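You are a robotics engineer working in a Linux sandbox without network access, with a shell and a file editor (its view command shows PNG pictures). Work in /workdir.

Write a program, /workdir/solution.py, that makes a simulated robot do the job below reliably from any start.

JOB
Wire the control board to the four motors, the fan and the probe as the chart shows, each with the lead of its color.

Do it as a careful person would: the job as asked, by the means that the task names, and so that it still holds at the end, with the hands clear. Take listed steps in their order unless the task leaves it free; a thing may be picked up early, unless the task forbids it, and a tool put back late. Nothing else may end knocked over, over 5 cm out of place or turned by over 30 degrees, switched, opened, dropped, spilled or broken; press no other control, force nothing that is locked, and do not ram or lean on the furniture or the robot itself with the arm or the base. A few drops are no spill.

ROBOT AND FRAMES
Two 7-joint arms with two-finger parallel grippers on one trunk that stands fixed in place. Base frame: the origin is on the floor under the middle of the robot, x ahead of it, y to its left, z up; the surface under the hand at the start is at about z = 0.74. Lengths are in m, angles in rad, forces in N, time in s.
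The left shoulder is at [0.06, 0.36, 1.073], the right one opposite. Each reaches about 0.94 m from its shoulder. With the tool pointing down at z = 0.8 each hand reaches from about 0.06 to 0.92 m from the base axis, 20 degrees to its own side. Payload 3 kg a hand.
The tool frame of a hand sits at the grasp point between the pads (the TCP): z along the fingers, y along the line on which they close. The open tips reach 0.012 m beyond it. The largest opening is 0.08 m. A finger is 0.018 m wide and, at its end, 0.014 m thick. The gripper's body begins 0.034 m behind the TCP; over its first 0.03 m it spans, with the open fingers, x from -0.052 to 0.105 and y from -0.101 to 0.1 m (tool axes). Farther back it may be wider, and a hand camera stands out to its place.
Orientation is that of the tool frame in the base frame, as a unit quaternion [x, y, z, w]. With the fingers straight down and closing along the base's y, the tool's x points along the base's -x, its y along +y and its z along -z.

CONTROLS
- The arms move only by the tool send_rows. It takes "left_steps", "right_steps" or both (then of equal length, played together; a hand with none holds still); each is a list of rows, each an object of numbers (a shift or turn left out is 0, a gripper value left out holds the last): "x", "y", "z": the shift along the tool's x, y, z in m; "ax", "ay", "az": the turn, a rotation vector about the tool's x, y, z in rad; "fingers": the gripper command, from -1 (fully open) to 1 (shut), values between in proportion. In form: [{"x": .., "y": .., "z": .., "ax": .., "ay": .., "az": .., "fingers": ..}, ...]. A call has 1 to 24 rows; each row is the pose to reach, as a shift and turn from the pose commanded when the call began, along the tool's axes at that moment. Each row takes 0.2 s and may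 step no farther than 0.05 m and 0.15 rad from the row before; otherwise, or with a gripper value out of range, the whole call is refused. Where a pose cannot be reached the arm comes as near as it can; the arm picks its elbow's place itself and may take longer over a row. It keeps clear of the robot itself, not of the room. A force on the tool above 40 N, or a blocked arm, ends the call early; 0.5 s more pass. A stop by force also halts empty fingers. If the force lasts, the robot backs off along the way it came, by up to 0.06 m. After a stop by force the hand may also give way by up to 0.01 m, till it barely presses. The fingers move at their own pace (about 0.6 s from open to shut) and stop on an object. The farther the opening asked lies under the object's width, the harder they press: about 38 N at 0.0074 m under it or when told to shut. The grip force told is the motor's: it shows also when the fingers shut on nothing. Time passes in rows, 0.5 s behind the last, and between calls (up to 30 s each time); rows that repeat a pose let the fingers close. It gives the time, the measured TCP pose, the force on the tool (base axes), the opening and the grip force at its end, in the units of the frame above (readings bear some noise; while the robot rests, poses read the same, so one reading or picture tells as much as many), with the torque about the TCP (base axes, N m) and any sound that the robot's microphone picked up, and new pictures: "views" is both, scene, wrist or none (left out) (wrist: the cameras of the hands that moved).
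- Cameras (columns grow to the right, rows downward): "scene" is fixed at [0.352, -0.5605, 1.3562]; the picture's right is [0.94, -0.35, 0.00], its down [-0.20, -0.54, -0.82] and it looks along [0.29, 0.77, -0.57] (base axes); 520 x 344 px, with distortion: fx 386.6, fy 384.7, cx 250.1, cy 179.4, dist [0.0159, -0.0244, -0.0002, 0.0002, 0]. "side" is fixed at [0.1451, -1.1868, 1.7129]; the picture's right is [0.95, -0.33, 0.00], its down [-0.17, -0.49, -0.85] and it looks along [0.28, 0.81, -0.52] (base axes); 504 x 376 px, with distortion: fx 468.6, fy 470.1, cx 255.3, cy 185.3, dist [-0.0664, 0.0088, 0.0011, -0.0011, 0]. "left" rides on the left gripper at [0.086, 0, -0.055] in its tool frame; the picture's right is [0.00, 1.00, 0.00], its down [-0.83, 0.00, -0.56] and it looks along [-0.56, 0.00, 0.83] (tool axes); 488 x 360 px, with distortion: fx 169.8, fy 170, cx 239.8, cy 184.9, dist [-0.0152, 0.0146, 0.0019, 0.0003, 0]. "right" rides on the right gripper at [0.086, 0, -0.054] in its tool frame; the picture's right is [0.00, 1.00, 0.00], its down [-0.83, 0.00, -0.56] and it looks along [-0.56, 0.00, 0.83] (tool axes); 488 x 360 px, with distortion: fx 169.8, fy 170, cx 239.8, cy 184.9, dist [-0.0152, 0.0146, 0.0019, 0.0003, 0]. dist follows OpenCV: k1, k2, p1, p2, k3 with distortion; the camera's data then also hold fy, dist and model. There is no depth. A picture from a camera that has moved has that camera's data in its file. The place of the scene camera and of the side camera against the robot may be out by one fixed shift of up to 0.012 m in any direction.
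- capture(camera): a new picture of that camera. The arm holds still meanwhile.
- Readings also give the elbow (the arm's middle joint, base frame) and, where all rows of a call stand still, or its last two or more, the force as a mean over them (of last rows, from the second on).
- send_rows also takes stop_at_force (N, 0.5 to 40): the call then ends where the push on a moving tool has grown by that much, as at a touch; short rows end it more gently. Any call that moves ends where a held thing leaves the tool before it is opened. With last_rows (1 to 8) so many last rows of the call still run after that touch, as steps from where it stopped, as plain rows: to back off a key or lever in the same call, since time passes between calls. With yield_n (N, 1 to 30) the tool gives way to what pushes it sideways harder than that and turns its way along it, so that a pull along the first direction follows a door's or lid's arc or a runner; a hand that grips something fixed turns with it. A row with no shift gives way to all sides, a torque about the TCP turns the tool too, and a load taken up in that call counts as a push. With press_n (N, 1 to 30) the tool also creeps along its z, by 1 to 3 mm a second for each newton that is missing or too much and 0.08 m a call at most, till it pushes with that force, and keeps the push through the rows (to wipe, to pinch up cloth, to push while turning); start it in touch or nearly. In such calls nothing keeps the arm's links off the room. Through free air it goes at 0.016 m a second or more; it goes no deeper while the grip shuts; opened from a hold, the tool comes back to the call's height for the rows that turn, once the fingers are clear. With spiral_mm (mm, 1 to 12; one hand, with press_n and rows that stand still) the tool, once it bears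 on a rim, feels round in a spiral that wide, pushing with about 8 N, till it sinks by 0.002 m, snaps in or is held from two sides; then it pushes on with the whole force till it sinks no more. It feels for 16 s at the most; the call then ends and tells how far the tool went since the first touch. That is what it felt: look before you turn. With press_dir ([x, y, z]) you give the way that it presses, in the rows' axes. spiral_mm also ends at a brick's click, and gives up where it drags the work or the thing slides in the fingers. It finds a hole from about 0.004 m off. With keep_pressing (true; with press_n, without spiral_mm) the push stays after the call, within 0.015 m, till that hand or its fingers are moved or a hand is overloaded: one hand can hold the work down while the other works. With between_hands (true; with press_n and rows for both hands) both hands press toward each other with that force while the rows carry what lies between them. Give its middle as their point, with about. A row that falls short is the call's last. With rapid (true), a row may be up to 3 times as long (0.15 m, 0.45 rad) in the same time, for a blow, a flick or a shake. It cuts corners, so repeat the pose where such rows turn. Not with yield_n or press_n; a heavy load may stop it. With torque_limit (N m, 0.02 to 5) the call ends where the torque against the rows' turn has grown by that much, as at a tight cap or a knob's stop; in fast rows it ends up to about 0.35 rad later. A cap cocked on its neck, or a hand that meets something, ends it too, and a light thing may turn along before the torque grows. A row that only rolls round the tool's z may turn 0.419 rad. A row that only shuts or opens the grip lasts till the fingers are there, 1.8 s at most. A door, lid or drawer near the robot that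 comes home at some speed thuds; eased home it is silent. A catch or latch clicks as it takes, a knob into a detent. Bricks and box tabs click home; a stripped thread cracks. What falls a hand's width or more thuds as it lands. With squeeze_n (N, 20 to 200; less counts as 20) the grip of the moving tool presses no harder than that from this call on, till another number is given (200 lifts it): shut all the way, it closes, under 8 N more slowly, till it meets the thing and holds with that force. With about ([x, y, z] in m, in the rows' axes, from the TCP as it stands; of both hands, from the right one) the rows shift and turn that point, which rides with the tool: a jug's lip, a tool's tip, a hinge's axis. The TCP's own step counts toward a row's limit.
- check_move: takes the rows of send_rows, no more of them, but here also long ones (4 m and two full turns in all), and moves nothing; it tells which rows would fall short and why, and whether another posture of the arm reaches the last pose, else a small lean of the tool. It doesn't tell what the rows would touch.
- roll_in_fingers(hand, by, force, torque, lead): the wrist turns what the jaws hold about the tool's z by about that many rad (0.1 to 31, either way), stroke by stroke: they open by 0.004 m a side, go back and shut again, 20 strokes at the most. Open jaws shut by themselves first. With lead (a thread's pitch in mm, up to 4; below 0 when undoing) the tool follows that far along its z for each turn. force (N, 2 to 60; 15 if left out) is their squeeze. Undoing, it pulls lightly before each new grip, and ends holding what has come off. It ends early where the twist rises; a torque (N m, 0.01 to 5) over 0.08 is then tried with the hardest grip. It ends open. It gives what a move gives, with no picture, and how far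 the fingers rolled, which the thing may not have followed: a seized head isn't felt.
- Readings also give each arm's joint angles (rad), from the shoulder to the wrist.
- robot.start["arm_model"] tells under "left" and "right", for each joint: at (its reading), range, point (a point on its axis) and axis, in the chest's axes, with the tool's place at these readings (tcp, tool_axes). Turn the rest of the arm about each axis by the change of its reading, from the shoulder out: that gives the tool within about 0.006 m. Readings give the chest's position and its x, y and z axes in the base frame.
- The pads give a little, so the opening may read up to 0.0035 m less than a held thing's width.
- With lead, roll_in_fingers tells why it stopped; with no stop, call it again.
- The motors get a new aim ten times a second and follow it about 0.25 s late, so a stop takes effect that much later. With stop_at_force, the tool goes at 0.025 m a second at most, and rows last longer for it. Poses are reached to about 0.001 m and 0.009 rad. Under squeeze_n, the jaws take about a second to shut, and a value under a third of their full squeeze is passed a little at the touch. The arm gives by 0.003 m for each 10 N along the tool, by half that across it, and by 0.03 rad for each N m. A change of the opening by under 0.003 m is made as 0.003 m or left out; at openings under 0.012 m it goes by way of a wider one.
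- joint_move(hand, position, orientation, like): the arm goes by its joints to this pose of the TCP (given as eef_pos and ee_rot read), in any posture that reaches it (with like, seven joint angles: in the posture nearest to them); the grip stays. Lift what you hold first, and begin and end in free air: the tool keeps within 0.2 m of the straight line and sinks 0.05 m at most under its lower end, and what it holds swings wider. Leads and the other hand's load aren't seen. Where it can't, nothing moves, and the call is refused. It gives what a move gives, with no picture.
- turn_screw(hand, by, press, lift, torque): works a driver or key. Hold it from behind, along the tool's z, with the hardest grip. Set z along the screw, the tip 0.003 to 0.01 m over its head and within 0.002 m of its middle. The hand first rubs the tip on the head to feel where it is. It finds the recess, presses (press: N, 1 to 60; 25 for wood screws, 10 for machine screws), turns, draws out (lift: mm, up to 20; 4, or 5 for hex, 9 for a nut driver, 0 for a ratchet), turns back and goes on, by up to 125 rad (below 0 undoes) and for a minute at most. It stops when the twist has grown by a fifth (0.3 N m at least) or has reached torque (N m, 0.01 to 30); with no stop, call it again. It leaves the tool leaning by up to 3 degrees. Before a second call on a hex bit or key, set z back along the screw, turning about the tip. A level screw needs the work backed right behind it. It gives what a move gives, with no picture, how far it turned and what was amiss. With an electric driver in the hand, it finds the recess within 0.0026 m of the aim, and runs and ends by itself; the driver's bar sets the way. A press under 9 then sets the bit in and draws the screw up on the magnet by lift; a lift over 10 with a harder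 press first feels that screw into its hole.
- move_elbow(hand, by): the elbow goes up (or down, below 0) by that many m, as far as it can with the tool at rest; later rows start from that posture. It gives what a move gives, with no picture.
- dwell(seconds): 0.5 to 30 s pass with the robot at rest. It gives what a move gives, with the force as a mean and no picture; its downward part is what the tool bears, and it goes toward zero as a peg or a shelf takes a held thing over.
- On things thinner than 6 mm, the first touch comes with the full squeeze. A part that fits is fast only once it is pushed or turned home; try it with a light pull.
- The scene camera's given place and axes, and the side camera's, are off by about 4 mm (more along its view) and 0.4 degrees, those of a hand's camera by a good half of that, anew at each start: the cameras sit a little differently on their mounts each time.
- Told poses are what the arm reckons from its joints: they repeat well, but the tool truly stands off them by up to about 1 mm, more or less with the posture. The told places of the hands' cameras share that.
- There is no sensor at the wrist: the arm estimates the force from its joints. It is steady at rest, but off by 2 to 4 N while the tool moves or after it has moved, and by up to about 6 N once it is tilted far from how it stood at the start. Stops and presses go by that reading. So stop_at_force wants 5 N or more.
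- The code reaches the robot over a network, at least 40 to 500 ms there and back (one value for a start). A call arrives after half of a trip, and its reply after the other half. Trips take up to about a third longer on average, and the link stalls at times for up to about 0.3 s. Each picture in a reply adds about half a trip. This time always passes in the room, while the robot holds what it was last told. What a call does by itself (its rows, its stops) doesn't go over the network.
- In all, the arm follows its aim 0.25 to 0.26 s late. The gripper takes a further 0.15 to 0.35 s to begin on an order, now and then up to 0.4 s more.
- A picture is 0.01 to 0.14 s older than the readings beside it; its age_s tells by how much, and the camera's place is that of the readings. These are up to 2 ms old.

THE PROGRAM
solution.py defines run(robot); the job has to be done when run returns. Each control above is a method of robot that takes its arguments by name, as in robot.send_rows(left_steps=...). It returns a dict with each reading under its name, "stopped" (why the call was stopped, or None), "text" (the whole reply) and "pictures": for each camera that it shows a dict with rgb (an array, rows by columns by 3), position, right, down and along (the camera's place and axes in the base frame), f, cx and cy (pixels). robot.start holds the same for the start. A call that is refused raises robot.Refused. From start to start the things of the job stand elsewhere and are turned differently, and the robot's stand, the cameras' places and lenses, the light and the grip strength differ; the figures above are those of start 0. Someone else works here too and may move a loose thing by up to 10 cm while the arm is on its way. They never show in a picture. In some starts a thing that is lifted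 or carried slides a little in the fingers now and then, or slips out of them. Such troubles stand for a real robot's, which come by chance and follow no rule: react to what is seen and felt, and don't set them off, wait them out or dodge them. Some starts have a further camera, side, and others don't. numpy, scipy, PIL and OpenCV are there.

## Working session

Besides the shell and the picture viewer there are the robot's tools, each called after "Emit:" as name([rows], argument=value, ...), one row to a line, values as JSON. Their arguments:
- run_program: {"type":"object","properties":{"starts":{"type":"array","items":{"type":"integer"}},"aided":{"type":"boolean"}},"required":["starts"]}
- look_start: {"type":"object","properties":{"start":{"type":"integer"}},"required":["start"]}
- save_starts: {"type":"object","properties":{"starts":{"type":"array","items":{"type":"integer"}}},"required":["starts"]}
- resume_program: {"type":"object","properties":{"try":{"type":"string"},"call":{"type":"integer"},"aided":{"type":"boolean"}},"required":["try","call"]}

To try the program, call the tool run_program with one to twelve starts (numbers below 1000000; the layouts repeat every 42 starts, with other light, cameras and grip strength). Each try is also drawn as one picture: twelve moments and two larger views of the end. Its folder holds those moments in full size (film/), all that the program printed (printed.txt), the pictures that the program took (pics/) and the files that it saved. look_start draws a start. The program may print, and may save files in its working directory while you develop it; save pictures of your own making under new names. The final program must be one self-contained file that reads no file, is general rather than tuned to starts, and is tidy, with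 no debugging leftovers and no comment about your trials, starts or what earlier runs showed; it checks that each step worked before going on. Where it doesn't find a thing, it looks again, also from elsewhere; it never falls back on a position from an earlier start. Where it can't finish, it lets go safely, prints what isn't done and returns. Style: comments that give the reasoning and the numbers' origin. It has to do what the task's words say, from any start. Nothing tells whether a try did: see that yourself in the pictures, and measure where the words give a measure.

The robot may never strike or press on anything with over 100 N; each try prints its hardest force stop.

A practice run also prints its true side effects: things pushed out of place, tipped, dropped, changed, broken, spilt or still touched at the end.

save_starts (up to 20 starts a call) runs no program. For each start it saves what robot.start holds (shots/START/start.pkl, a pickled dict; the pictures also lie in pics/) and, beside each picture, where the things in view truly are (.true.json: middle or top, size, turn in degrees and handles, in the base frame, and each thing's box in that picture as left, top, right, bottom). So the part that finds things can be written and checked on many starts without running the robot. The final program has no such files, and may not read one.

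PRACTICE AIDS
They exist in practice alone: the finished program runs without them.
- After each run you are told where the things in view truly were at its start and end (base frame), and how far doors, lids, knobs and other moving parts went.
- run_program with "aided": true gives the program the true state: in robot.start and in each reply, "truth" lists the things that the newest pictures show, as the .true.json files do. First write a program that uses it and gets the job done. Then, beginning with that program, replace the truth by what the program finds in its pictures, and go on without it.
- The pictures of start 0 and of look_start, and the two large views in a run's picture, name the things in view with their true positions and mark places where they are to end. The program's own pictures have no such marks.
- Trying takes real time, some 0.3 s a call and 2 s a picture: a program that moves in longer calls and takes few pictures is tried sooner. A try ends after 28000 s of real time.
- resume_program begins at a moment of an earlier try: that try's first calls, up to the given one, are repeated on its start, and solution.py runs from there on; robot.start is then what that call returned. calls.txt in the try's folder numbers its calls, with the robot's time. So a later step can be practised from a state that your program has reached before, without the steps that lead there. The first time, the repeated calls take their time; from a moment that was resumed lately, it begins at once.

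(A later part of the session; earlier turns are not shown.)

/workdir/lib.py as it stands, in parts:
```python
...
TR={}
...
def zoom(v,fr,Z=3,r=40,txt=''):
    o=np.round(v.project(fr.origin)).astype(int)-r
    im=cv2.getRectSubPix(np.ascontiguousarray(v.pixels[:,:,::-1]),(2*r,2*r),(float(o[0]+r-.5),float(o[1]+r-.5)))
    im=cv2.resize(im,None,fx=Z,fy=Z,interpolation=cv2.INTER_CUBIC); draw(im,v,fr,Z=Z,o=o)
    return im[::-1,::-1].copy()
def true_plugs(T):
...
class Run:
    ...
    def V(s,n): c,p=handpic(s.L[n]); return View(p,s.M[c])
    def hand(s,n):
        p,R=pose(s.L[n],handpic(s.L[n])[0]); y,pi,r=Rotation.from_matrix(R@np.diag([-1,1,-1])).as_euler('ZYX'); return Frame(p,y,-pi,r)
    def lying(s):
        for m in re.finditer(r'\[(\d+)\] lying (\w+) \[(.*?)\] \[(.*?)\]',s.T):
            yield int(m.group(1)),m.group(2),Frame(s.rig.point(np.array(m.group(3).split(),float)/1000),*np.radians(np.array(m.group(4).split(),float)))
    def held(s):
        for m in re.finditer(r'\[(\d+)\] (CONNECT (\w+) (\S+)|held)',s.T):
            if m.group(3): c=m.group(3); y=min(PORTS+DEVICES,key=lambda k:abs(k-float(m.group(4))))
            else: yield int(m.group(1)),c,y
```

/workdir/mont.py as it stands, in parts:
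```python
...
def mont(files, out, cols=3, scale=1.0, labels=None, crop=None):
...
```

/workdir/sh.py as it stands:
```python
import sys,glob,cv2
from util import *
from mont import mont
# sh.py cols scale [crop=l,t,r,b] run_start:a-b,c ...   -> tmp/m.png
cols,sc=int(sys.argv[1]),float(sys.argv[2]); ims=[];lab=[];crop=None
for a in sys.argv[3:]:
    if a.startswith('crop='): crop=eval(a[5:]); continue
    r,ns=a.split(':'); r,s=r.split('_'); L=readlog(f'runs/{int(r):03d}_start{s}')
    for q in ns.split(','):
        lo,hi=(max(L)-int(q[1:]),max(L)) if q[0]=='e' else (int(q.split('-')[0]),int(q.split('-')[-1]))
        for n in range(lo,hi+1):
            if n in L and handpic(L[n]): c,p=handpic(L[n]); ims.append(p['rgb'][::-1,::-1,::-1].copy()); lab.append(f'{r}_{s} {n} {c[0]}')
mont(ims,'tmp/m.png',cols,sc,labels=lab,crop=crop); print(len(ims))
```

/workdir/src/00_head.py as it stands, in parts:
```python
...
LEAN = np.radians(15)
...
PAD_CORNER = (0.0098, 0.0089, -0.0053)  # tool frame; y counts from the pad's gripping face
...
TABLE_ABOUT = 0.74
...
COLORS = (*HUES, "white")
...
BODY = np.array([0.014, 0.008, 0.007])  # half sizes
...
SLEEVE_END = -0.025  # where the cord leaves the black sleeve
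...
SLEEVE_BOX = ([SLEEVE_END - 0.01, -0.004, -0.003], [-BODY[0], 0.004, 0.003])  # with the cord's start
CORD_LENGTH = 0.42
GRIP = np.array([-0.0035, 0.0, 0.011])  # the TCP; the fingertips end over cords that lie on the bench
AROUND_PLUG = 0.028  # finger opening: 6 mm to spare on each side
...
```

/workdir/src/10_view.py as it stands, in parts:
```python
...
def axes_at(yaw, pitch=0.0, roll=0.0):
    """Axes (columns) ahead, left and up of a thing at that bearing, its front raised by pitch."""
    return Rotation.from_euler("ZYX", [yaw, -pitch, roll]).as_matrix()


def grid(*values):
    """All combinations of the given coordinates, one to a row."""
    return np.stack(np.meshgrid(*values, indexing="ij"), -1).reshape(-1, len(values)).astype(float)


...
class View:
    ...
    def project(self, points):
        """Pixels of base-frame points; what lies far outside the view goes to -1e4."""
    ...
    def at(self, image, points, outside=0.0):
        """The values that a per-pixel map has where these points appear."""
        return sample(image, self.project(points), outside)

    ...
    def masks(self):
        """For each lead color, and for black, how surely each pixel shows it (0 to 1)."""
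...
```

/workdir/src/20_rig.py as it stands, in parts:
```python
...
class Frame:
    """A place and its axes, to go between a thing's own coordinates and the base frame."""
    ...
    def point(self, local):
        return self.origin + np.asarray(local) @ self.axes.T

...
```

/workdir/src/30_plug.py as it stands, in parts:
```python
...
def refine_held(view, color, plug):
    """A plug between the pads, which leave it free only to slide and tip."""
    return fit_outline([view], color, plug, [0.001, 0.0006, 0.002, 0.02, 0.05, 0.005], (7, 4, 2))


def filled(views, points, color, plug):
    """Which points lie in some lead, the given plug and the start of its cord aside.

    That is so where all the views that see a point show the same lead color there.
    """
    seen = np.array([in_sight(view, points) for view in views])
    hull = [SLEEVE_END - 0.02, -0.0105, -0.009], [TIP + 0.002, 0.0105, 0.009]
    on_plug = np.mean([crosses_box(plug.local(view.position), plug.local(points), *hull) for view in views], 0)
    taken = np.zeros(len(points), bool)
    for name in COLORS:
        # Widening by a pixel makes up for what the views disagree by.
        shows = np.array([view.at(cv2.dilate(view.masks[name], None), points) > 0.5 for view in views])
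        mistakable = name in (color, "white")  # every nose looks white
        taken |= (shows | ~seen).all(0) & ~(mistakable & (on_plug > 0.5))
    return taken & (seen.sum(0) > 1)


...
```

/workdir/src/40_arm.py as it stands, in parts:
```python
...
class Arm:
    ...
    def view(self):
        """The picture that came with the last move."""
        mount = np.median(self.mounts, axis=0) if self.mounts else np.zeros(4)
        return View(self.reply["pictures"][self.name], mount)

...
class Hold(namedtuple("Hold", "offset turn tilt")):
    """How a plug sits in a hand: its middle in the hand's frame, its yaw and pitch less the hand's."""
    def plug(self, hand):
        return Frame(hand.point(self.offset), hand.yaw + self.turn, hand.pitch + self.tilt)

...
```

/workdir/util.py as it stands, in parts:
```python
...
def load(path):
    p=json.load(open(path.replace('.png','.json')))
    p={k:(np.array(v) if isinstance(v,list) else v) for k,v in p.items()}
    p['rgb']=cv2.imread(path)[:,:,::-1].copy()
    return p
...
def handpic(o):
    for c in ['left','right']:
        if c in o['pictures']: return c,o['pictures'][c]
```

```bash
cd /workdir; cat util.py mont.py; ls shots/0 shots/0/pics; python - <<'E'
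from lib import *
for s in range(40):
    T=[]
    for f in glob.glob(f'shots/{s}/pics/*.true.json'):
        t=json.load(open(f)); t=t if isinstance(t,list) else t.get('things',t)
        for x in t:
            if x['name'] not in [y['name'] for y in T] : T.append(x)
    P=true_plugs(T)
    b=[t for t in T if 'board' in t['name']]
    print(s,[ (t['name'],np.round(t['centre'],3).tolist()) for t in b][:1],' '.join(f"{c[0]}({p.origin[0]*1000:.0f},{p.origin[1]*1000:.0f},{np.degrees(p.yaw):.0f})" for c,p in sorted(P,key=lambda q:-q[1].origin[1])))
E
```

```text
import numpy as np, cv2, json, pickle
def load(path):
    p=json.load(open(path.replace('.png','.json')))
    p={k:(np.array(v) if isinstance(v,list) else v) for k,v in p.items()}
    p['rgb']=cv2.imread(path)[:,:,::-1].copy()
    return p
def proj(p,X):
    X=np.asarray(X,float); d=X-p['position']
    z=d@p['along']; x=d@p['right']/z; y=d@p['down']/z
    k1,k2,p1,p2,k3=p['dist']; r2=x*x+y*y; g=1+k1*r2+k2*r2*r2+k3*r2**3
    xd=x*g+2*p1*x*y+p2*(r2+2*x*x); yd=y*g+p1*(r2+2*y*y)+2*p2*x*y
    u=p['f']*xd+p['cx']; v=p['fy']*yd+p['cy']
    bad=(z<=0)|(r2>4)
    return np.stack([np.where(bad,-1e4,u),np.where(bad,-1e4,v)],-1)
def ray(p,uv):
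    uv=np.asarray(uv,float).reshape(-1,1,2)
    K=np.array([[p['f'],0,p['cx']],[0,p['fy'],p['cy']],[0,0,1]])
    n=cv2.undistortPointsIter(uv,K,np.array(p['dist'],float),None,None,(3,50,1e-9)).reshape(-1,2)
    return n[:,:1]*p['right']+n[:,1:]*p['down']+p['along']
def onz(p,uv,z):
    d=ray(p,uv); return p['position']+d*((z-p['position'][2])/d[:,2:])
def warp(p,o,eu,ev,w,h,interp=cv2.INTER_CUBIC):
    u,v=np.meshgrid(np.arange(w),np.arange(h))
    X=np.array(o)+u[...,None]*np.array(eu)+v[...,None]*np.array(ev)
    m=proj(p,X).astype(np.float32)
    return cv2.remap(p['rgb'],m[...,0],m[...,1],interp)
def top(p,z=0.745,res=0.001,x1=1.0,y1=0.7,x0=0.3,y0=-0.4):
    im=warp(p,[x1,y1,z],[0,-res,0],[-res,0,0],int((y1-y0)/res),int((x1-x0)/res))
    return im
def save(f,rgb): cv2.imwrite(f,np.ascontiguousarray(rgb[:,:,::-1]) if rgb.ndim==3 else rgb)
def readlog(d):
    out={}
    with open(d+'/log.pkl','rb') as f:
        while True:
            try: n,name,kw,o=pickle.load(f)
            except Exception: break
            for p in o['pictures'].values(): p['rgb']=cv2.imdecode(p['rgb'],1)
            o['_name'],o['_kw']=name,kw; out[n]=o
    return out
def handpic(o):
    for c in ['left','right']:
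        if c in o['pictures']: return c,o['pictures'][c]
import sys, cv2, numpy as np
def mont(files, out, cols=3, scale=1.0, labels=None, crop=None):
    ims=[]
    for i,f in enumerate(files):
        im=cv2.imread(f) if isinstance(f,str) else f.copy()
        if crop: im=im[crop[1]:crop[3],crop[0]:crop[2]]
        im=cv2.resize(im,None,fx=scale,fy=scale,interpolation=cv2.INTER_CUBIC)
        lab=labels[i] if labels else (f if isinstance(f,str) else str(i))
        cv2.putText(im,lab[-40:],(3,12),cv2.FONT_HERSHEY_SIMPLEX,0.4,(0,255,255),1)
        ims.append(im)
    h=max(i.shape[0] for i in ims); w=max(i.shape[1] for i in ims)
    rows=(len(ims)+cols-1)//cols
    M=np.zeros((rows*h,cols*w,3),np.uint8)
    for k,im in enumerate(ims):
        M[(k//cols)*h:(k//cols)*h+im.shape[0],(k%cols)*w:(k%cols)*w+im.shape[1]]=im
    cv2.imwrite(out,M)
if __name__=='__main__':
    mont(sys.argv[4:],sys.argv[1],int(sys.argv[2]),float(sys.argv[3]))
shots/0:
pics
start.pkl

shots/0/pics:
000_left.json
000_left.png
000_left.true.json
000_right.json
000_right.png
000_right.true.json
000_scene.json
000_scene.png
000_scene.true.json
000_side.json
000_side.png
000_side.true.json
0 [] y(590,495,-6) r(635,368,14) g(637,184,29) b(698,163,-24) w(600,16,-29) w(572,-34,-29) o(662,-129,6)
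1 [] y(628,569,-40) r(710,426,-16) g(732,291,-6) b(729,214,-7) w(664,74,-1) w(663,14,-1) o(692,-74,17)
2 [] y(684,522,15) r(629,384,-9) g(710,201,-8) b(673,136,2) w(608,18,2) w(610,-40,2) o(633,-94,-6)
3 [] y(677,525,-23) r(682,414,13) g(670,247,-17) b(671,183,23) w(711,38,-32) w(678,-15,-32) o(670,-84,-31)
4 [] y(681,471,-19) r(672,350,8) g(733,201,14) b(714,152,4) w(722,31,-11) w(712,-21,-11) o(688,-99,-3)
5 [] y(765,486,3) r(669,330,-25) g(750,218,-16) b(723,173,-27) w(675,-1,-16) w(658,-59,-16) o(693,-148,-4)
6 [] y(674,532,21) r(641,430,-28) g(694,327,-5) b(698,270,-32) w(671,56,27) w(698,2,27) o(723,-136,-2)
7 [] y(700,496,26) r(619,272,4) g(713,195,10) b(739,106,-1) w(694,20,23) w(720,-41,23) o(740,-134,-11)
8 [] y(728,499,-29) r(757,337,-1) g(693,140,-33) b(700,47,9) w(751,-99,-24) w(727,-153,-24) o(740,-221,19)
9 [] y(699,413,6) r(589,329,-32) g(668,234,-30) b(676,144,13) w(629,17,-13) w(616,-41,-13) o(676,-105,11)
10 [] y(628,505,22) r(666,370,-5) b(715,229,-27) g(620,174,-12) w(710,0,10) w(720,-59,10) o(699,-151,15)
11 [] y(636,439,21) r(758,355,3) g(697,138,2) b(765,96,-22) w(647,42,18) w(666,-15,18) o(669,-217,14)
12 [] y(659,455,-11) r(681,341,5) b(697,199,1) g(642,179,21) w(602,27,34) w(636,-23,34) o(584,-125,-35)
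13 [] y(653,407,-10) r(648,286,28) g(741,206,-23) b(681,105,36) w(713,-78,-4) w(709,-129,-4) o(751,-209,-19)
14 [] y(592,485,24) r(653,328,32) g(624,168,-3) b(661,101,18) w(610,-2,5) w(615,-60,5) o(607,-128,-17)
15 [] y(556,548,-27) r(704,373,7) g(684,244,33) b(682,159,31) w(574,69,22) w(597,13,22) o(731,-155,23)
16 [] y(632,509,-9) r(643,339,12) g(645,224,16) b(664,130,-30) w(619,7,21) w(640,-49,21) o(710,-185,-20)
17 [] y(578,501,-34) r(709,330,23) g(688,198,15) b(686,124,16) w(593,14,6) w(599,-46,6) o(641,-111,-28)
18 [] y(735,576,-11) r(745,391,11) g(755,290,21) b(670,196,30) w(648,61,21) w(671,1,21) o(724,-74,-33)
19 [] y(712,573,-32) r(745,450,-20) g(703,318,-27) b(743,142,3) w(680,33,4) w(684,-26,4) o(771,-60,1)
20 [] y(712,492,15) r(676,378,14) g(686,264,19) b(577,210,27) w(622,68,-39) w(587,25,-39) o(590,-63,38)
21 [] y(631,482,6) r(653,362,24) g(685,195,28) b(651,113,-4) w(641,-21,26) w(667,-75,26) o(608,-116,-33)
22 [] y(722,501,-8) r(743,295,-11) g(689,191,-10) b(685,124,-11) w(720,-95,28) w(748,-148,28) o(660,-173,-23)
23 [] y(755,516,0) r(652,305,3) g(708,131,25) b(719,52,-3) w(613,48,-7) w(606,-12,-7) o(631,-91,-10)
24 [] y(693,467,32) r(724,309,-18) g(737,184,18) b(715,104,-28) w(708,-59,36) w(743,-108,36) o(626,-188,1)
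25 [] y(641,532,-33) r(702,449,-23) g(745,259,10) b(713,183,-34) w(747,24,5) w(752,-35,5) o(634,-49,-2)
26 [] y(536,559,32) r(687,397,-6) b(686,306,-20) g(606,222,-32) w(602,148,1) w(603,88,1) o(579,-84,29)
27 [] y(637,427,0) r(652,319,-9) g(652,144,-35) b(706,92,-23) w(662,-39,-30) w(632,-91,-30) o(723,-230,-38)
28 [] y(591,420,2) r(685,343,9) g(671,219,-12) b(657,106,-22) w(688,-59,-37) w(652,-107,-37) o(601,-195,32)
29 [] y(739,431,24) r(640,305,-15) g(755,195,17) b(736,70,-8) w(729,-66,4) w(733,-126,4) o(736,-240,13)
30 [] y(726,449,-2) r(750,349,11) g(713,210,-3) b(715,89,28) w(747,-101,-31) w(716,-152,-31) o(769,-241,-13)
31 [] y(678,498,-16) r(621,333,3) g(651,223,-33) b(657,129,30) w(606,36,-36) w(570,-13,-36) o(687,-202,33)
32 [] y(604,352,10) r(688,302,-27) g(647,110,-34) b(664,56,-22) w(669,-136,28) w(697,-189,28) o(657,-263,0)
33 [] y(736,477,3) r(743,326,33) g(660,169,-40) b(710,110,3) w(716,-6,7) w(723,-64,7) o(712,-162,-14)
34 [] y(744,504,-5) r(701,289,-8) g(757,243,2) b(730,193,15) w(684,-24,36) w(719,-73,36) o(687,-153,4)
35 [] y(654,437,20) r(640,316,-18) g(709,205,10) b(721,73,-16) w(769,-74,1) w(770,-134,1) o(637,-159,-2)
36 [] y(687,485,-8) r(658,301,28) g(730,141,-11) b(761,76,-9) w(632,-32,7) w(639,-92,7) o(726,-165,5)
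37 [] y(584,425,9) r(637,338,-24) g(655,165,-28) b(692,62,-24) w(685,-103,18) w(704,-160,18) o(627,-190,-19)
38 [] y(708,558,-38) r(751,359,-4) b(749,187,-2) g(686,104,-1) w(731,27,18) w(750,-30,18) o(723,-111,34)
39 [] y(646,531,-24) r(706,348,22) g(713,238,-6) b(637,177,-17) w(697,43,-28) w(669,-10,-28) o(677,-173,21)
```

View /workdir/runs/008_start1/film.png

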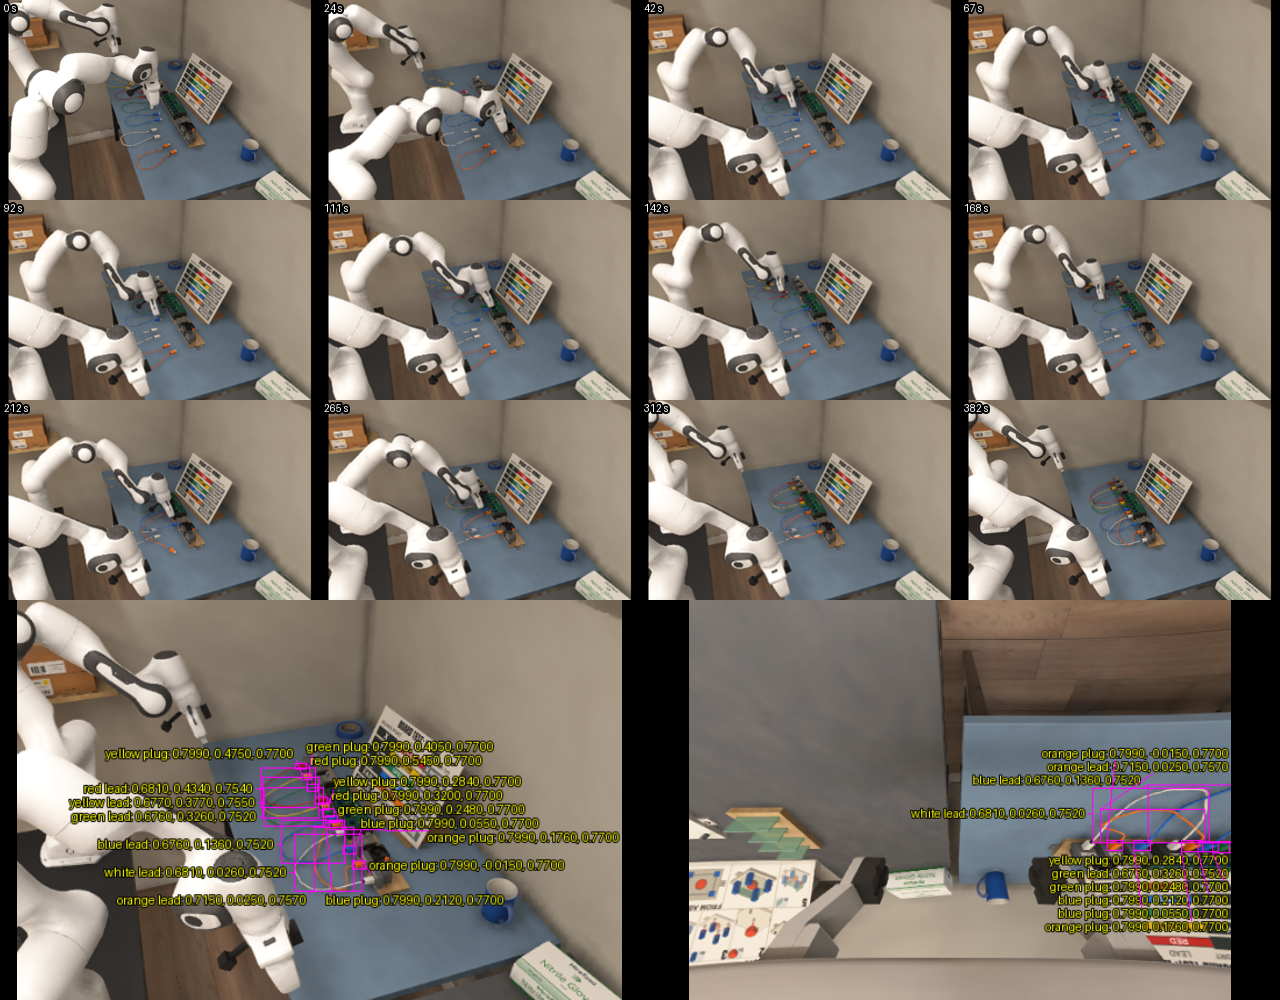

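```bash
cd /workdir; python tr.py 8_1 all | cut -c1-260 | head -30; grep -n scan runs/008_start1/trace.txt | cut -c1-30 | head -30; grep -n scan runs/009_start10/trace.txt | cut -c1-14 | tr '\n' ' '
```

```text
== runs/008_start1
rig [807.7 229.3 769.4] 0.0041 2.08
green 0.018 left | 15:lying green [-76 62 -23] -6.9 0.89 | 20:held [0.1 -0.5 0.8] [-1. -1.8] 0.69 socket [0. 0.4 -0.2] 0.76 | push 16 F [4.1 -1.1 0.7] | push 32 T [9.4 -0.9 0.1] | 24:left [-9.6 -1. 0.1] [0.7, -1.7, 0.0] 0.0231 []
green 0.17 left | 27:lying green [-69 121 -23] -3.73 0.92 | 32:held [0. -0.1 0.1] [0. -1.] 0.75 socket [0. 0.2 -0.2] 0.92 | push 16 F [6.7 -0.5 -0.] | push 32 T [10.7 -0.2 -0.4] | 36:left [-8.3 -0.2 -0.4] [0.2, -3.0, -0.5] 0.0231 []
blue -0.018 left | 39:lying blue [-80 -15 -23] -8.48 0.92 | 44:held [-0.1 -0.3 0.2] [-0.4 -1.5] 0.78 socket [-0. 0.6 -0.4] 0.78 | push 16 F [4.9 -0. -0.] | push 32 T [10.2 -0. -0.3] | 48:left [-8.8 -0.1 -0.3] [-0.4, -3.0, -0.7] 0.0231 []
blue -0.17 left | 51:lying blue [-88 -75 -23] -4.98 0.92 | 56:held [-0.1 -0.4 0.5] [-0.9 -1.1] 0.86 socket [0. 0.6 -0.6] 0.87 | push 16 F [4. -0.9 0.5] | push 32 T [9.7 -0.6 -0.3] | 60:left [-9.3 -0.6 -0.3] [0.7, -2.1, -0.1] 0.0231 []
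red 0.32 left | 63:lying red [-81 254 -23] -17.21 0.92 | 68:held [0.3 -0.1 0.2] [0.4 0.1] 0.92 socket [0. 0.4 -0.2] 0.89 | push 16 F [8.2 -0.2 0.2] | push 32 T [11.7 0.1 0.] | 72:left [-7.4 -0.1 0.] [1.1, -2.2, -0.1] 0.0231 []
red 0.09 left | 75:lying red [-98 196 -23] -16.88 0.92 | 80:held [0.8 -0.2 0.3] [0.2 -1.] 0.97 socket [-0. 0.6 -0.2] 0.74 | push 16 F [7.7 0.4 0.] | push 32 T [10.4 0.3 0.2] | 84:left [-8.6 0.3 0.3] [1.0, -2.7, 0.8] 0.0231 []
orange -0.054 left | 87:lying orange [-119 -303 -23] 16.75 0.92 | 92:held [0.6 -0.3 -0.] [0.6 -0.5] 0.94 socket [0. 0.6 -0.2] 0.61 | push 16 F [5.5 -0.2 0.1] | push 32 T [9.6 0. 0.1] | 96:left [-9.4 -0. 0.] [1.3, -2.9, 0.3] 0.0231 []
orange -0.24 right | 100:lying orange [-99 -345 -23] -65.22 0.92 | 105:held [0.2 -0. 1.3] [0.1 -0.8] 0.94 socket [-0. 1.2 0.4] 0.91 | push 16 F [5.7 -0.2 0.9] | push 32 T [9.1 -0.5 0.5] | 111:right [-0.2 0.2 -3.2] [0.9, -2.4, -0.9] 0.0231 []
yellow 0.054 left | 113:lying yellow [-179 340 -23] -41.14 0.89 | 118:held [0.1 0. 0.3] [-0.1 -0.7] 0.94 socket [-0. 0.8 -0.2] 0.64 | push 16 F [4.8 0.2 0.2] | push 32 T [10.5 -0.1 -0.4] | 122:left [-8.2 -0.1 -0.5] [1.5, -1.1, -0.8] 0.0231 []
yellow 0.24 left | 125:lying yellow [-135 362 -23] 76.05 0.92 | 130:held [0.6 -0.3 0.5] [0.4 -0.4] 0.94 socket [-0. 0.4 0.] 0.85 | push 16 F [5.6 -0.3 0.6] | push 32 T [10.1 -0.3 0.1] | 134:left [-9. -0.3 0.1] [1.2, -0.7, 0.9] 0.0231 []
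white -0.32 right | 138:lying white [-144 -215 -23] -1.27 0.75 | gap 0.0159 | 143:held [0.4 0.5 2.7] [0.3 2.5] 0.69 socket [0. 1.4 1.2] 0.65 | push 16 F [3.4 -0. -0.6] | push 32 T [11. -0.1 -1.4] | 147:right [-8.1 -0.2 -1.3] [-0.4, -2.3, 0.5] 0.0229 []
white -0.09 left | 152:lying white [-141 -148 -23] 46.05 0.53 | 157:held [0. -0.3 1.2] [0.8 3.1] 0.89 socket [0. 0.6 -0.8] 0.46 | push 16 T [8.4 0.7 0.3]
RESULT 12 {'red': 0, 'orange': 0, 'yellow': 0, 'green': 0, 'blue': 0, 'white': 0} 374.4
6:[10] scan {'red': [], 'orang
7:[12] scan {'red': [[-84, 251
8:[13] scan {'red': [[-82, 254
9:[14] scan {'red': [[-83, 252
19:[26] scan {'red': [[-98, 19
29:[38] scan {'red': [[-83, 25
39:[50] scan {'red': [[-101, 1
49:[62] scan {'red': [[-82, 25
59:[74] scan {'red': [[-98, 19
69:[86] scan {'orange': [[-118
79:[98] scan {'orange': [[-103
89:[112] scan {'yellow': [[-14
99:[124] scan {'yellow': [[-13
109:[136] scan {'white': [[-14
119:[150] scan {'white': []}
120:[151] scan {'white': [[-14
6:[8] scan [(' 7:[9] scan [(' 8:[10] scan [( 19:[27] scan [ 29:[40] scan [ 30:[41] scan [ 31:[42] scan [ 32:[43] scan [ 42:[54] scan [ 43:[55] scan [ 53:[68] scan [ 64:[83] scan [ 73:[95] scan [ 74:[96] scan [ 75:[97] scan [ 76:[99] scan [ 86:[112] scan  96:[125] scan  107:[142] scan 116:[153] scan 128:[167] scan 138:[182] scan 149:[199] scan 162:[217] scan 173:[234] scan 186:[253] scan 199:[271] scan 211:[286] scan 223:[300] scan 
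```

```bash
cd /workdir; python sh.py 3 0.9 crop=0,0,488,260 8_1:10,12,38,62,86,98,112,136,151
```

```text
9
```

View /workdir/tmp/m.png

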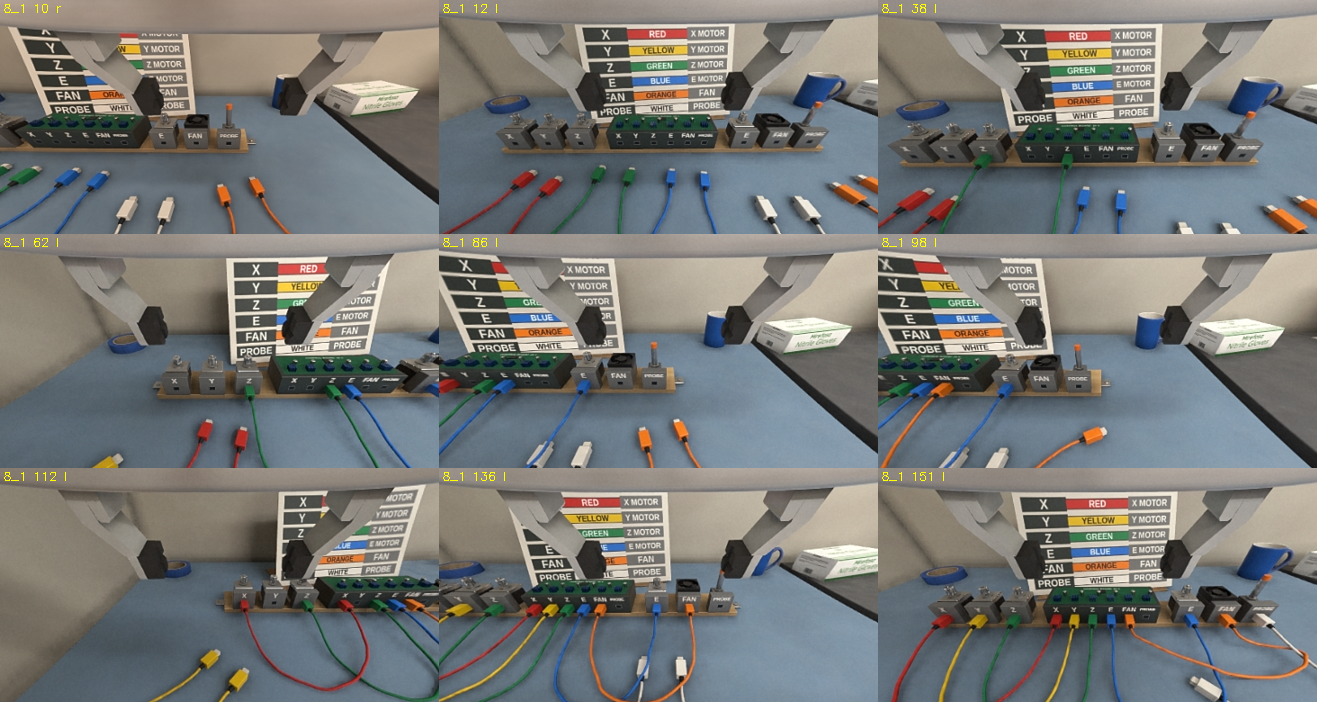

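```bash
cd /workdir; cat > t_trap.py <<'E'
from lib import *
import sys
TR['on']=0
ims=[];lab=[]
def cover(view,color,plug):
    top=plug.point(grid(np.arange(-0.013,0.0115,0.001),np.arange(-0.0075,0.008,0.0005),[BODY[2]]))
    own=view.at(view.masks[color],top).mean()
    o={c:view.at(view.masks[c],top).mean() for c in COLORS if c!=color}
    k=max(o,key=o.get)
    return own,k,o[k]
rows=[]
for name in sys.argv[1:]:
    R=Run(name)
    for n,c,y in R.held():
        if not handpic(R.L[n]): continue
        v=R.V(n); h=R.hand(n)
        hold=Hold(-axes_at(0,LEAN).T@GRIP,0,-LEAN)
        p,met=refine_held(v,c,hold.plug(h))
        own,k,o=cover(v,c,p)
        rows.append((o,own,name,n,c,k,met,zoom(v,p,Z=2,r=50)))
rows.sort(key=lambda r:-r[0])
print(len(rows),[round(r[0],3) for r in rows[:40]])
rows=rows[:18]+sorted(rows[18:],key=lambda r:r[1])[:6]
mont([r[-1] for r in rows],'tmp/m.png',6,1,labels=[f'{r[2]} {r[3]} {r[5][0]}{r[0]:.2f} own{r[1]:.2f} m{r[6]:.1f}' for r in rows])
E
python t_trap.py 8_0 8_1 8_7 8_10 9_0 9_7 9_10 9_23
```

```text
Traceback (most recent call last):
  File "/workdir/t_trap.py", line 13, in <module>
    R=Run(name)
  File "/workdir/lib.py", line 46, in __init__
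    m=re.search(r'rig \[(.*?)\] (\S+)',s.T); s.rig=Frame(np.array(m.group(1).split(),float)/1000,float(m.group(2)))
                                                                  ^^^^^^^
AttributeError: 'NoneType' object has no attribute 'group'
```

View /workdir/tmp/m.png

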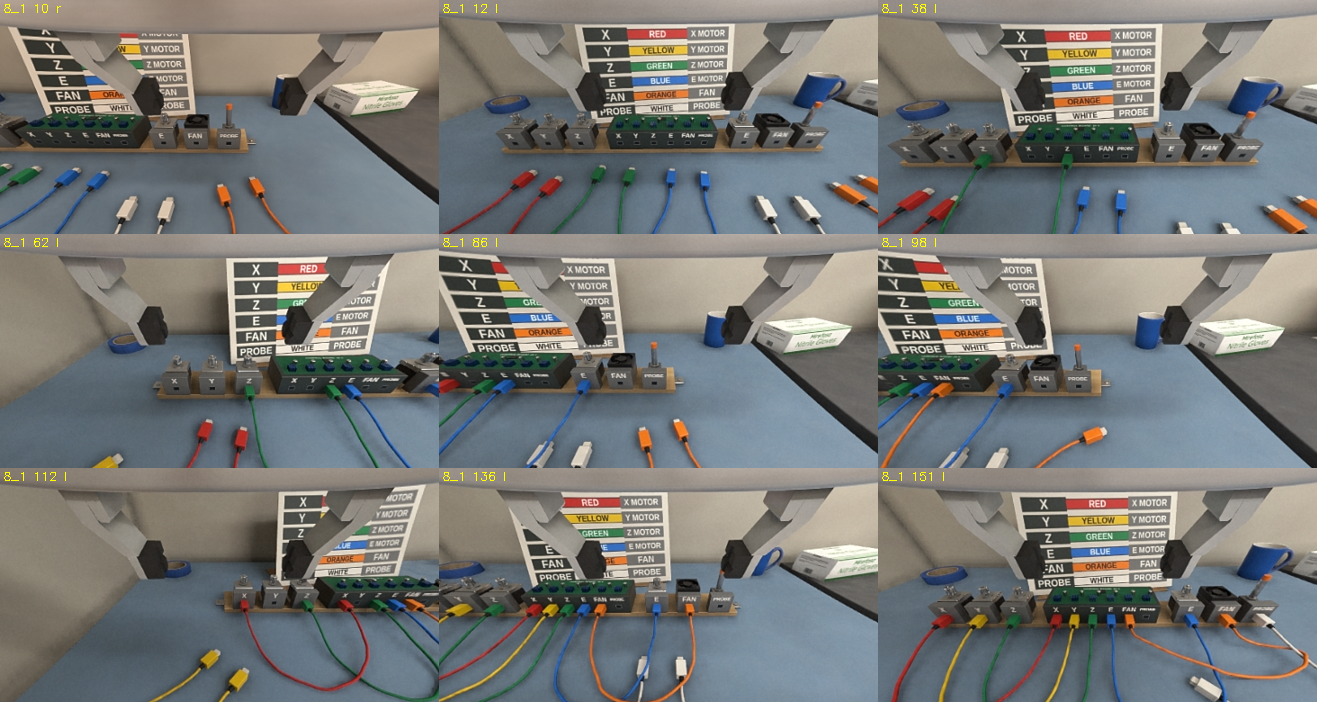

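```bash
cd /workdir; grep -c 'rig \[' runs/00[89]*/trace.txt; tail -3 runs/008_start0/trace.txt | cut -c1-200; python t_trap.py $(for d in runs/00[89]*; do grep -q 'rig \[' $d/trace.txt && echo $d | sed 's/runs.00//; s/start//'; done)
```

```text
runs/008_start0/trace.txt:0
runs/008_start1/trace.txt:1
runs/008_start10/trace.txt:0
runs/008_start7/trace.txt:1
runs/009_start0/trace.txt:1
runs/009_start10/trace.txt:1
runs/009_start23/trace.txt:1
runs/009_start7/trace.txt:1
                           ~~~~~~~~~~~~~~~~~~~~~~^^^^^^^^^^^
KeyError: 'left'

80 [np.float32(1.0), np.float32(0.267), np.float32(0.063), np.float32(0.036), np.float32(0.006), np.float32(0.003), np.float32(0.003), np.float32(0.002), np.float32(0.001), np.float32(0.001), np.float32(0.0), np.float32(0.0), np.float32(0.0), np.float32(0.0), np.float32(0.0), np.float32(0.0), np.float32(0.0), np.float32(0.0), np.float32(0.0), np.float32(0.0), np.float32(0.0), np.float32(0.0), np.float32(0.0), np.float32(0.0), np.float32(0.0), np.float32(0.0), np.float32(0.0), np.float32(0.0), np.float32(0.0), np.float32(0.0), np.float32(0.0), np.float32(0.0), np.float32(0.0), np.float32(0.0), np.float32(0.0), np.float32(0.0), np.float32(0.0), np.float32(0.0), np.float32(0.0), np.float32(0.0)]
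```

View /workdir/tmp/m.png

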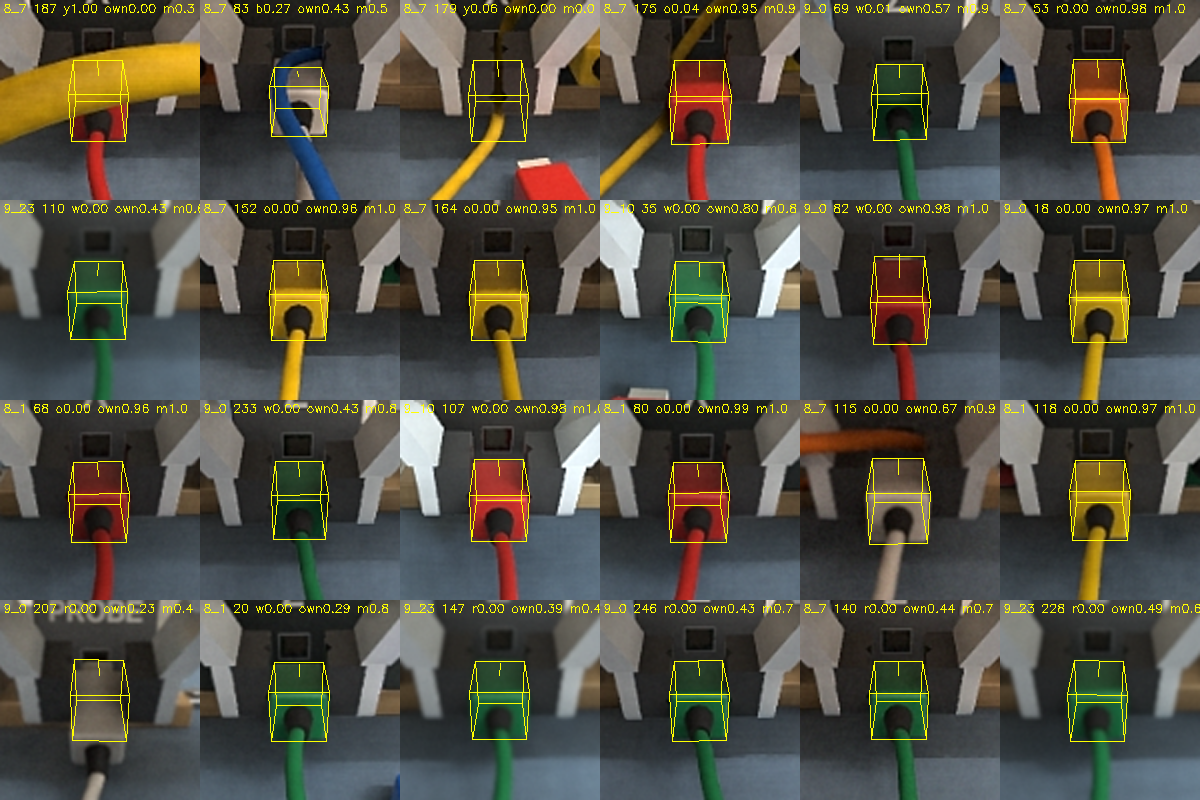

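```bash
cd /workdir; cat > t_trap2.py <<'E'
from lib import *
TR['on']=0
ims=[]
for name,ns in (('8_7',[115,83,175]),('9_10',[35])):
    R=Run(name)
    for n in ns:
        v=R.V(n); h=R.hand(n); Z=3
        im=cv2.resize(v.pixels[:,:,::-1],None,fx=Z,fy=Z,interpolation=cv2.INTER_CUBIC)
        im=(255*(im/255.)**0.6).astype(np.uint8)
        for p in v.project(h.point(grid([-0.0098],[-0.009,-0.012,-0.015,0.009,0.012,0.015],np.arange(-0.01,0.036,0.005)))):
            cv2.circle(im,tuple(np.round((p+.5)*Z-.5).astype(int).tolist()),1,(0,255,0),-1)
        ims.append(im[::-1,::-1][40*Z:240*Z,150*Z:350*Z].copy())
mont(ims,'tmp/m.png',2,0.8)
E
python t_trap2.py
```

```text
(no output)
```

View /workdir/tmp/m.png

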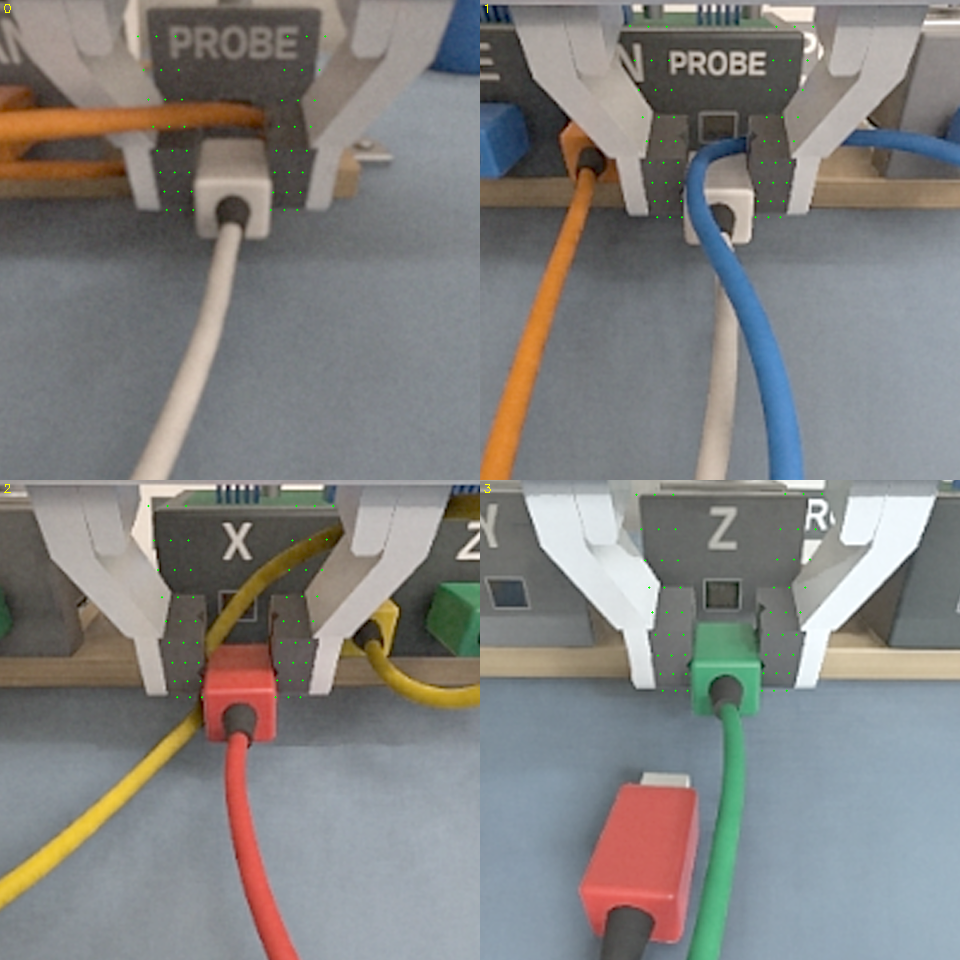

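```bash
cd /workdir; python - <<'E'
s=open('src/30_plug.py').read()
s=s.replace('''def filled(views''','''def caught_share(view, color, hand):
    """How much of the pads and the held plug is covered by other leads.

    A cord that runs between the fingers has to pass one of them on its way out.
    """
    spots = grid([-PAD_CORNER[0]], np.arange(-0.015, 0.0151, 0.0005), np.arange(-0.011, 0.009, 0.0005))
    spots = hand.point(spots[(spots[:, 2] < 0) | (np.abs(spots[:, 1]) > BODY[1])])
    return max(view.at(view.masks[name], spots).mean() for name in COLORS if name != color)


def follow_cord(views, color, plug):
    """The first 8 cm of a plug's cord, as frames 5 mm apart that point along it to the plug.

    The cord is stiff enough for that stretch to be an arc; the one that the views show is taken.
    """
    step = 0.005
    length = np.arange(1, 17) * step
    arcs = grid(np.arange(-0.3, 0.31, 0.05), np.arange(-30, 31, 1.0), np.arange(-0.2, 0.31, 0.05))
    turn, bend, slope = arcs.T[..., None]
    yaws = plug.yaw + turn + bend * length
    x, y, z = plug.point([SLEEVE_END, 0, 0])
    points = np.stack([x - step * np.cumsum(np.cos(yaws), 1), y - step * np.cumsum(np.sin(yaws), 1),
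                       np.maximum(z + slope * length, TABLE_ABOUT + CORD_RADIUS)], -1)
    shows = np.mean([view.at(ndimage.gaussian_filter(view.masks[color], 1.5), points) for view in views], 0)
    best = shows.sum(1).argmax()
    return [Frame(point, yaw) for point, yaw, seen in zip(points[best], yaws[best], shows[best]) if seen > 0.4]


def filled(views''')
open('src/30_plug.py','w').write(s)
s=open('src/00_head.py').read()
s=s.replace('CORD_LENGTH = 0.42\n','CORD_LENGTH, CORD_RADIUS = 0.42, 0.002\n')
open('src/00_head.py','w').write(s)
E
cat > t_trap.py <<'E'
from lib import *
import sys
TR['on']=0
rows=[]; ims=[]; lab=[]
for name in sys.argv[1:]:
    R=Run(name)
    for n,c,y in R.held():
        rows.append((round(float(caught_share(R.V(n),c,R.hand(n))),3),name,n))
    if name[0]=='8': continue
    for n,c,p in R.lying():
        V=[R.V(k) for k in (n-2,n-1,n)]
        F=follow_cord(V,c,p)
        v=V[1]; im=v.pixels[:,:,::-1].copy()
        for f in F: cv2.circle(im,tuple(np.round(v.project(f.origin)).astype(int).tolist()),1,(255,0,255),-1)
        ims.append((len(F),f'{name} {n} {c} {len(F)}',im[::-1,::-1][130:360,40:260]))
rows.sort(reverse=True); print(rows[:12])
ims.sort(key=lambda r:r[0]); print([r[0] for r in ims])
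ims=ims[:12]+ims[12::8][:6]
mont([r[2] for r in ims],'tmp/m.png',6,1,labels=[r[1] for r in ims])
E
python t_trap.py 8_1 8_7 9_0 9_7 9_10 9_23
```

```text
[(0.738, '8_7', 187), (0.379, '8_7', 179), (0.132, '8_1', 143), (0.113, '8_7', 83), (0.008, '9_7', 117), (0.006, '9_7', 148), (0.005, '9_23', 96), (0.005, '9_10', 280), (0.005, '9_10', 265), (0.005, '8_7', 164), (0.005, '8_7', 152), (0.004, '9_23', 178)]
[0, 6, 8, 9, 10, 10, 11, 11, 12, 12, 12, 12, 13, 13, 13, 13, 13, 13, 13, 14, 14, 14, 14, 14, 14, 14, 14, 15, 15, 15, 15, 15, 15, 15, 15, 15, 15, 15, 15, 15, 16, 16, 16, 16, 16, 16, 16, 16, 16, 16, 16, 16, 16, 16, 16, 16, 16, 16, 16, 16, 16, 16, 16, 16, 16, 16, 16, 16, 16, 16, 16, 16]
```

View /workdir/tmp/m.png

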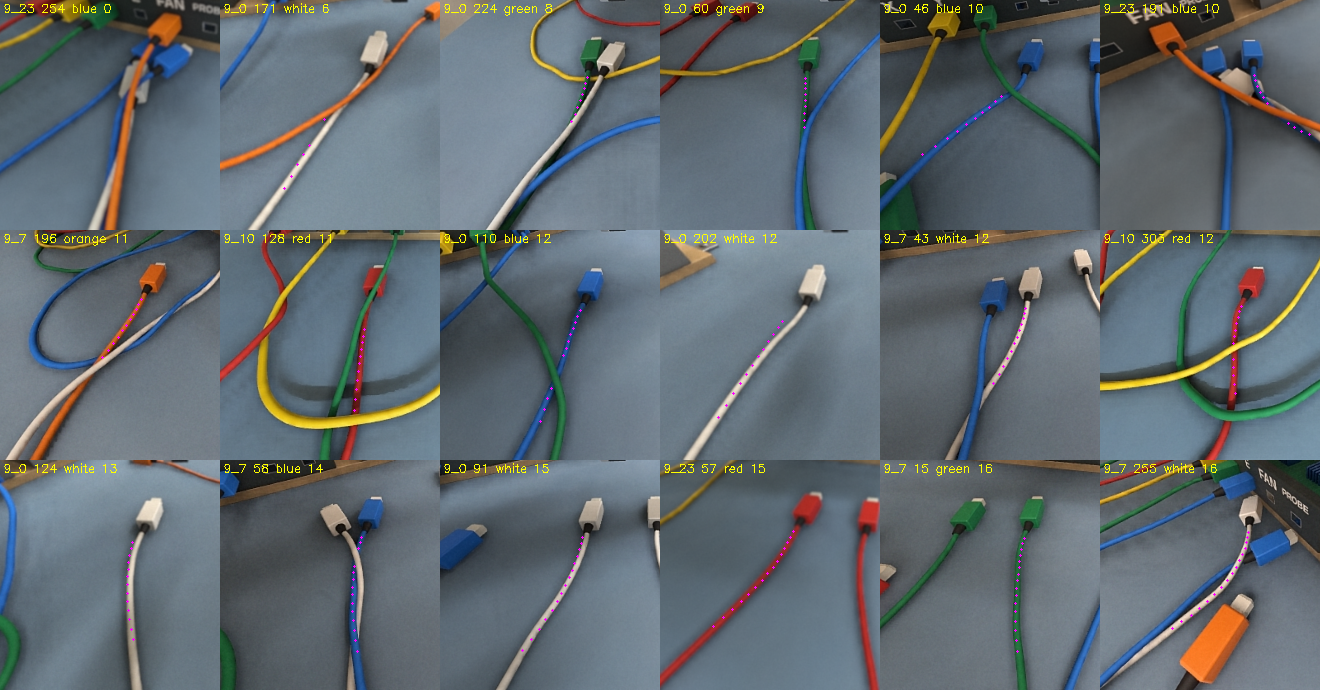

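```bash
cd /workdir; cat > t_trap2.py <<'E'
from lib import *
TR['on']=0
R=Run('8_7')
for n,c,y in R.held():
    if n in (115,175):
        v=R.V(n); h=R.hand(n); print(n,c,v.table_rgb)
        for z in np.arange(-0.012,0.016,0.002):
            p=h.point(grid([-0.0098],[0.013,0.011,0.009],[z])); b=v.at(v.balanced,p).astype(np.float32)
            print(round(z*1000),cv2.cvtColor(b[None],cv2.COLOR_RGB2HSV)[0].ravel())
E
python t_trap2.py
```

```text
115 white [83. 88. 93.]
-12 [338.83   0.1    0.31  18.76   0.13   0.24  39.76   0.21   0.38]
-10 [40.41  0.09  0.31 51.01  0.13  0.27 30.28  0.32  0.27]
-8 [ 7.33  0.12  0.26 62.83  0.18  0.24 40.95  0.29  0.3 ]
-6 [ 72.42   0.18   0.28 341.2    0.15   0.26  24.13   0.24   0.3 ]
-4 [35.92  0.1   0.32 10.21  0.15  0.31 31.77  0.15  0.31]
-2 [ 9.95  0.11  0.31 35.86  0.11  0.32 29.99  0.24  0.31]
0 [28.73  0.1   0.32 17.32  0.09  0.34 47.68  0.14  0.33]
2 [27.44  0.13  0.36 15.74  0.1   0.33 30.06  0.12  0.33]
4 [27.27  0.1   0.35 26.3   0.09  0.35 38.11  0.05  0.33]
6 [41.06  0.33  0.25 16.23  0.31  0.26 39.12  0.22  0.28]
8 [27.86  0.38  0.23 29.11  0.37  0.23 45.34  0.32  0.25]
10 [22.57  0.83  0.97 22.08  0.84  0.78 22.16  0.75  0.76]
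12 [22.66  0.9   1.25 22.39  0.89  1.15 21.84  0.86  1.15]
14 [22.21  0.54  0.95 21.17  0.77  0.79 19.78  0.76  0.8 ]
175 red [103. 108. 114.]
-12 [154.25   0.05   0.34  43.17   0.3    0.3    6.2    0.97   0.31]
-10 [97.05  0.04  0.34 26.67  0.08  0.33  7.45  0.66  0.51]
-8 [20.51  0.22  0.29 33.16  0.2   0.27  6.56  0.66  0.44]
-6 [28.9   0.2   0.31 27.82  0.2   0.29  9.24  0.49  0.32]
-4 [24.99  0.17  0.4  31.79  0.17  0.36 13.72  0.33  0.31]
-2 [31.83  0.2   0.4  19.26  0.13  0.38 20.99  0.3   0.28]
0 [24.97  0.16  0.42 35.66  0.14  0.4  15.67  0.14  0.4 ]
2 [26.35  0.13  0.42 21.58  0.15  0.42 20.83  0.17  0.4 ]
4 [36.16  0.14  0.4  54.79  0.13  0.41 16.67  0.18  0.4 ]
6 [30.1   0.18  0.41 33.72  0.15  0.42 31.4   0.18  0.42]
8 [25.1   0.2   0.4  39.16  0.17  0.4  31.54  0.23  0.44]
10 [48.88  0.17  0.38 41.86  0.19  0.39 33.95  0.19  0.41]
12 [34.02  0.19  0.38 35.15  0.19  0.42 30.83  0.19  0.42]
14 [39.31  0.25  0.34 40.7   0.17  0.4  38.65  0.17  0.42]
```

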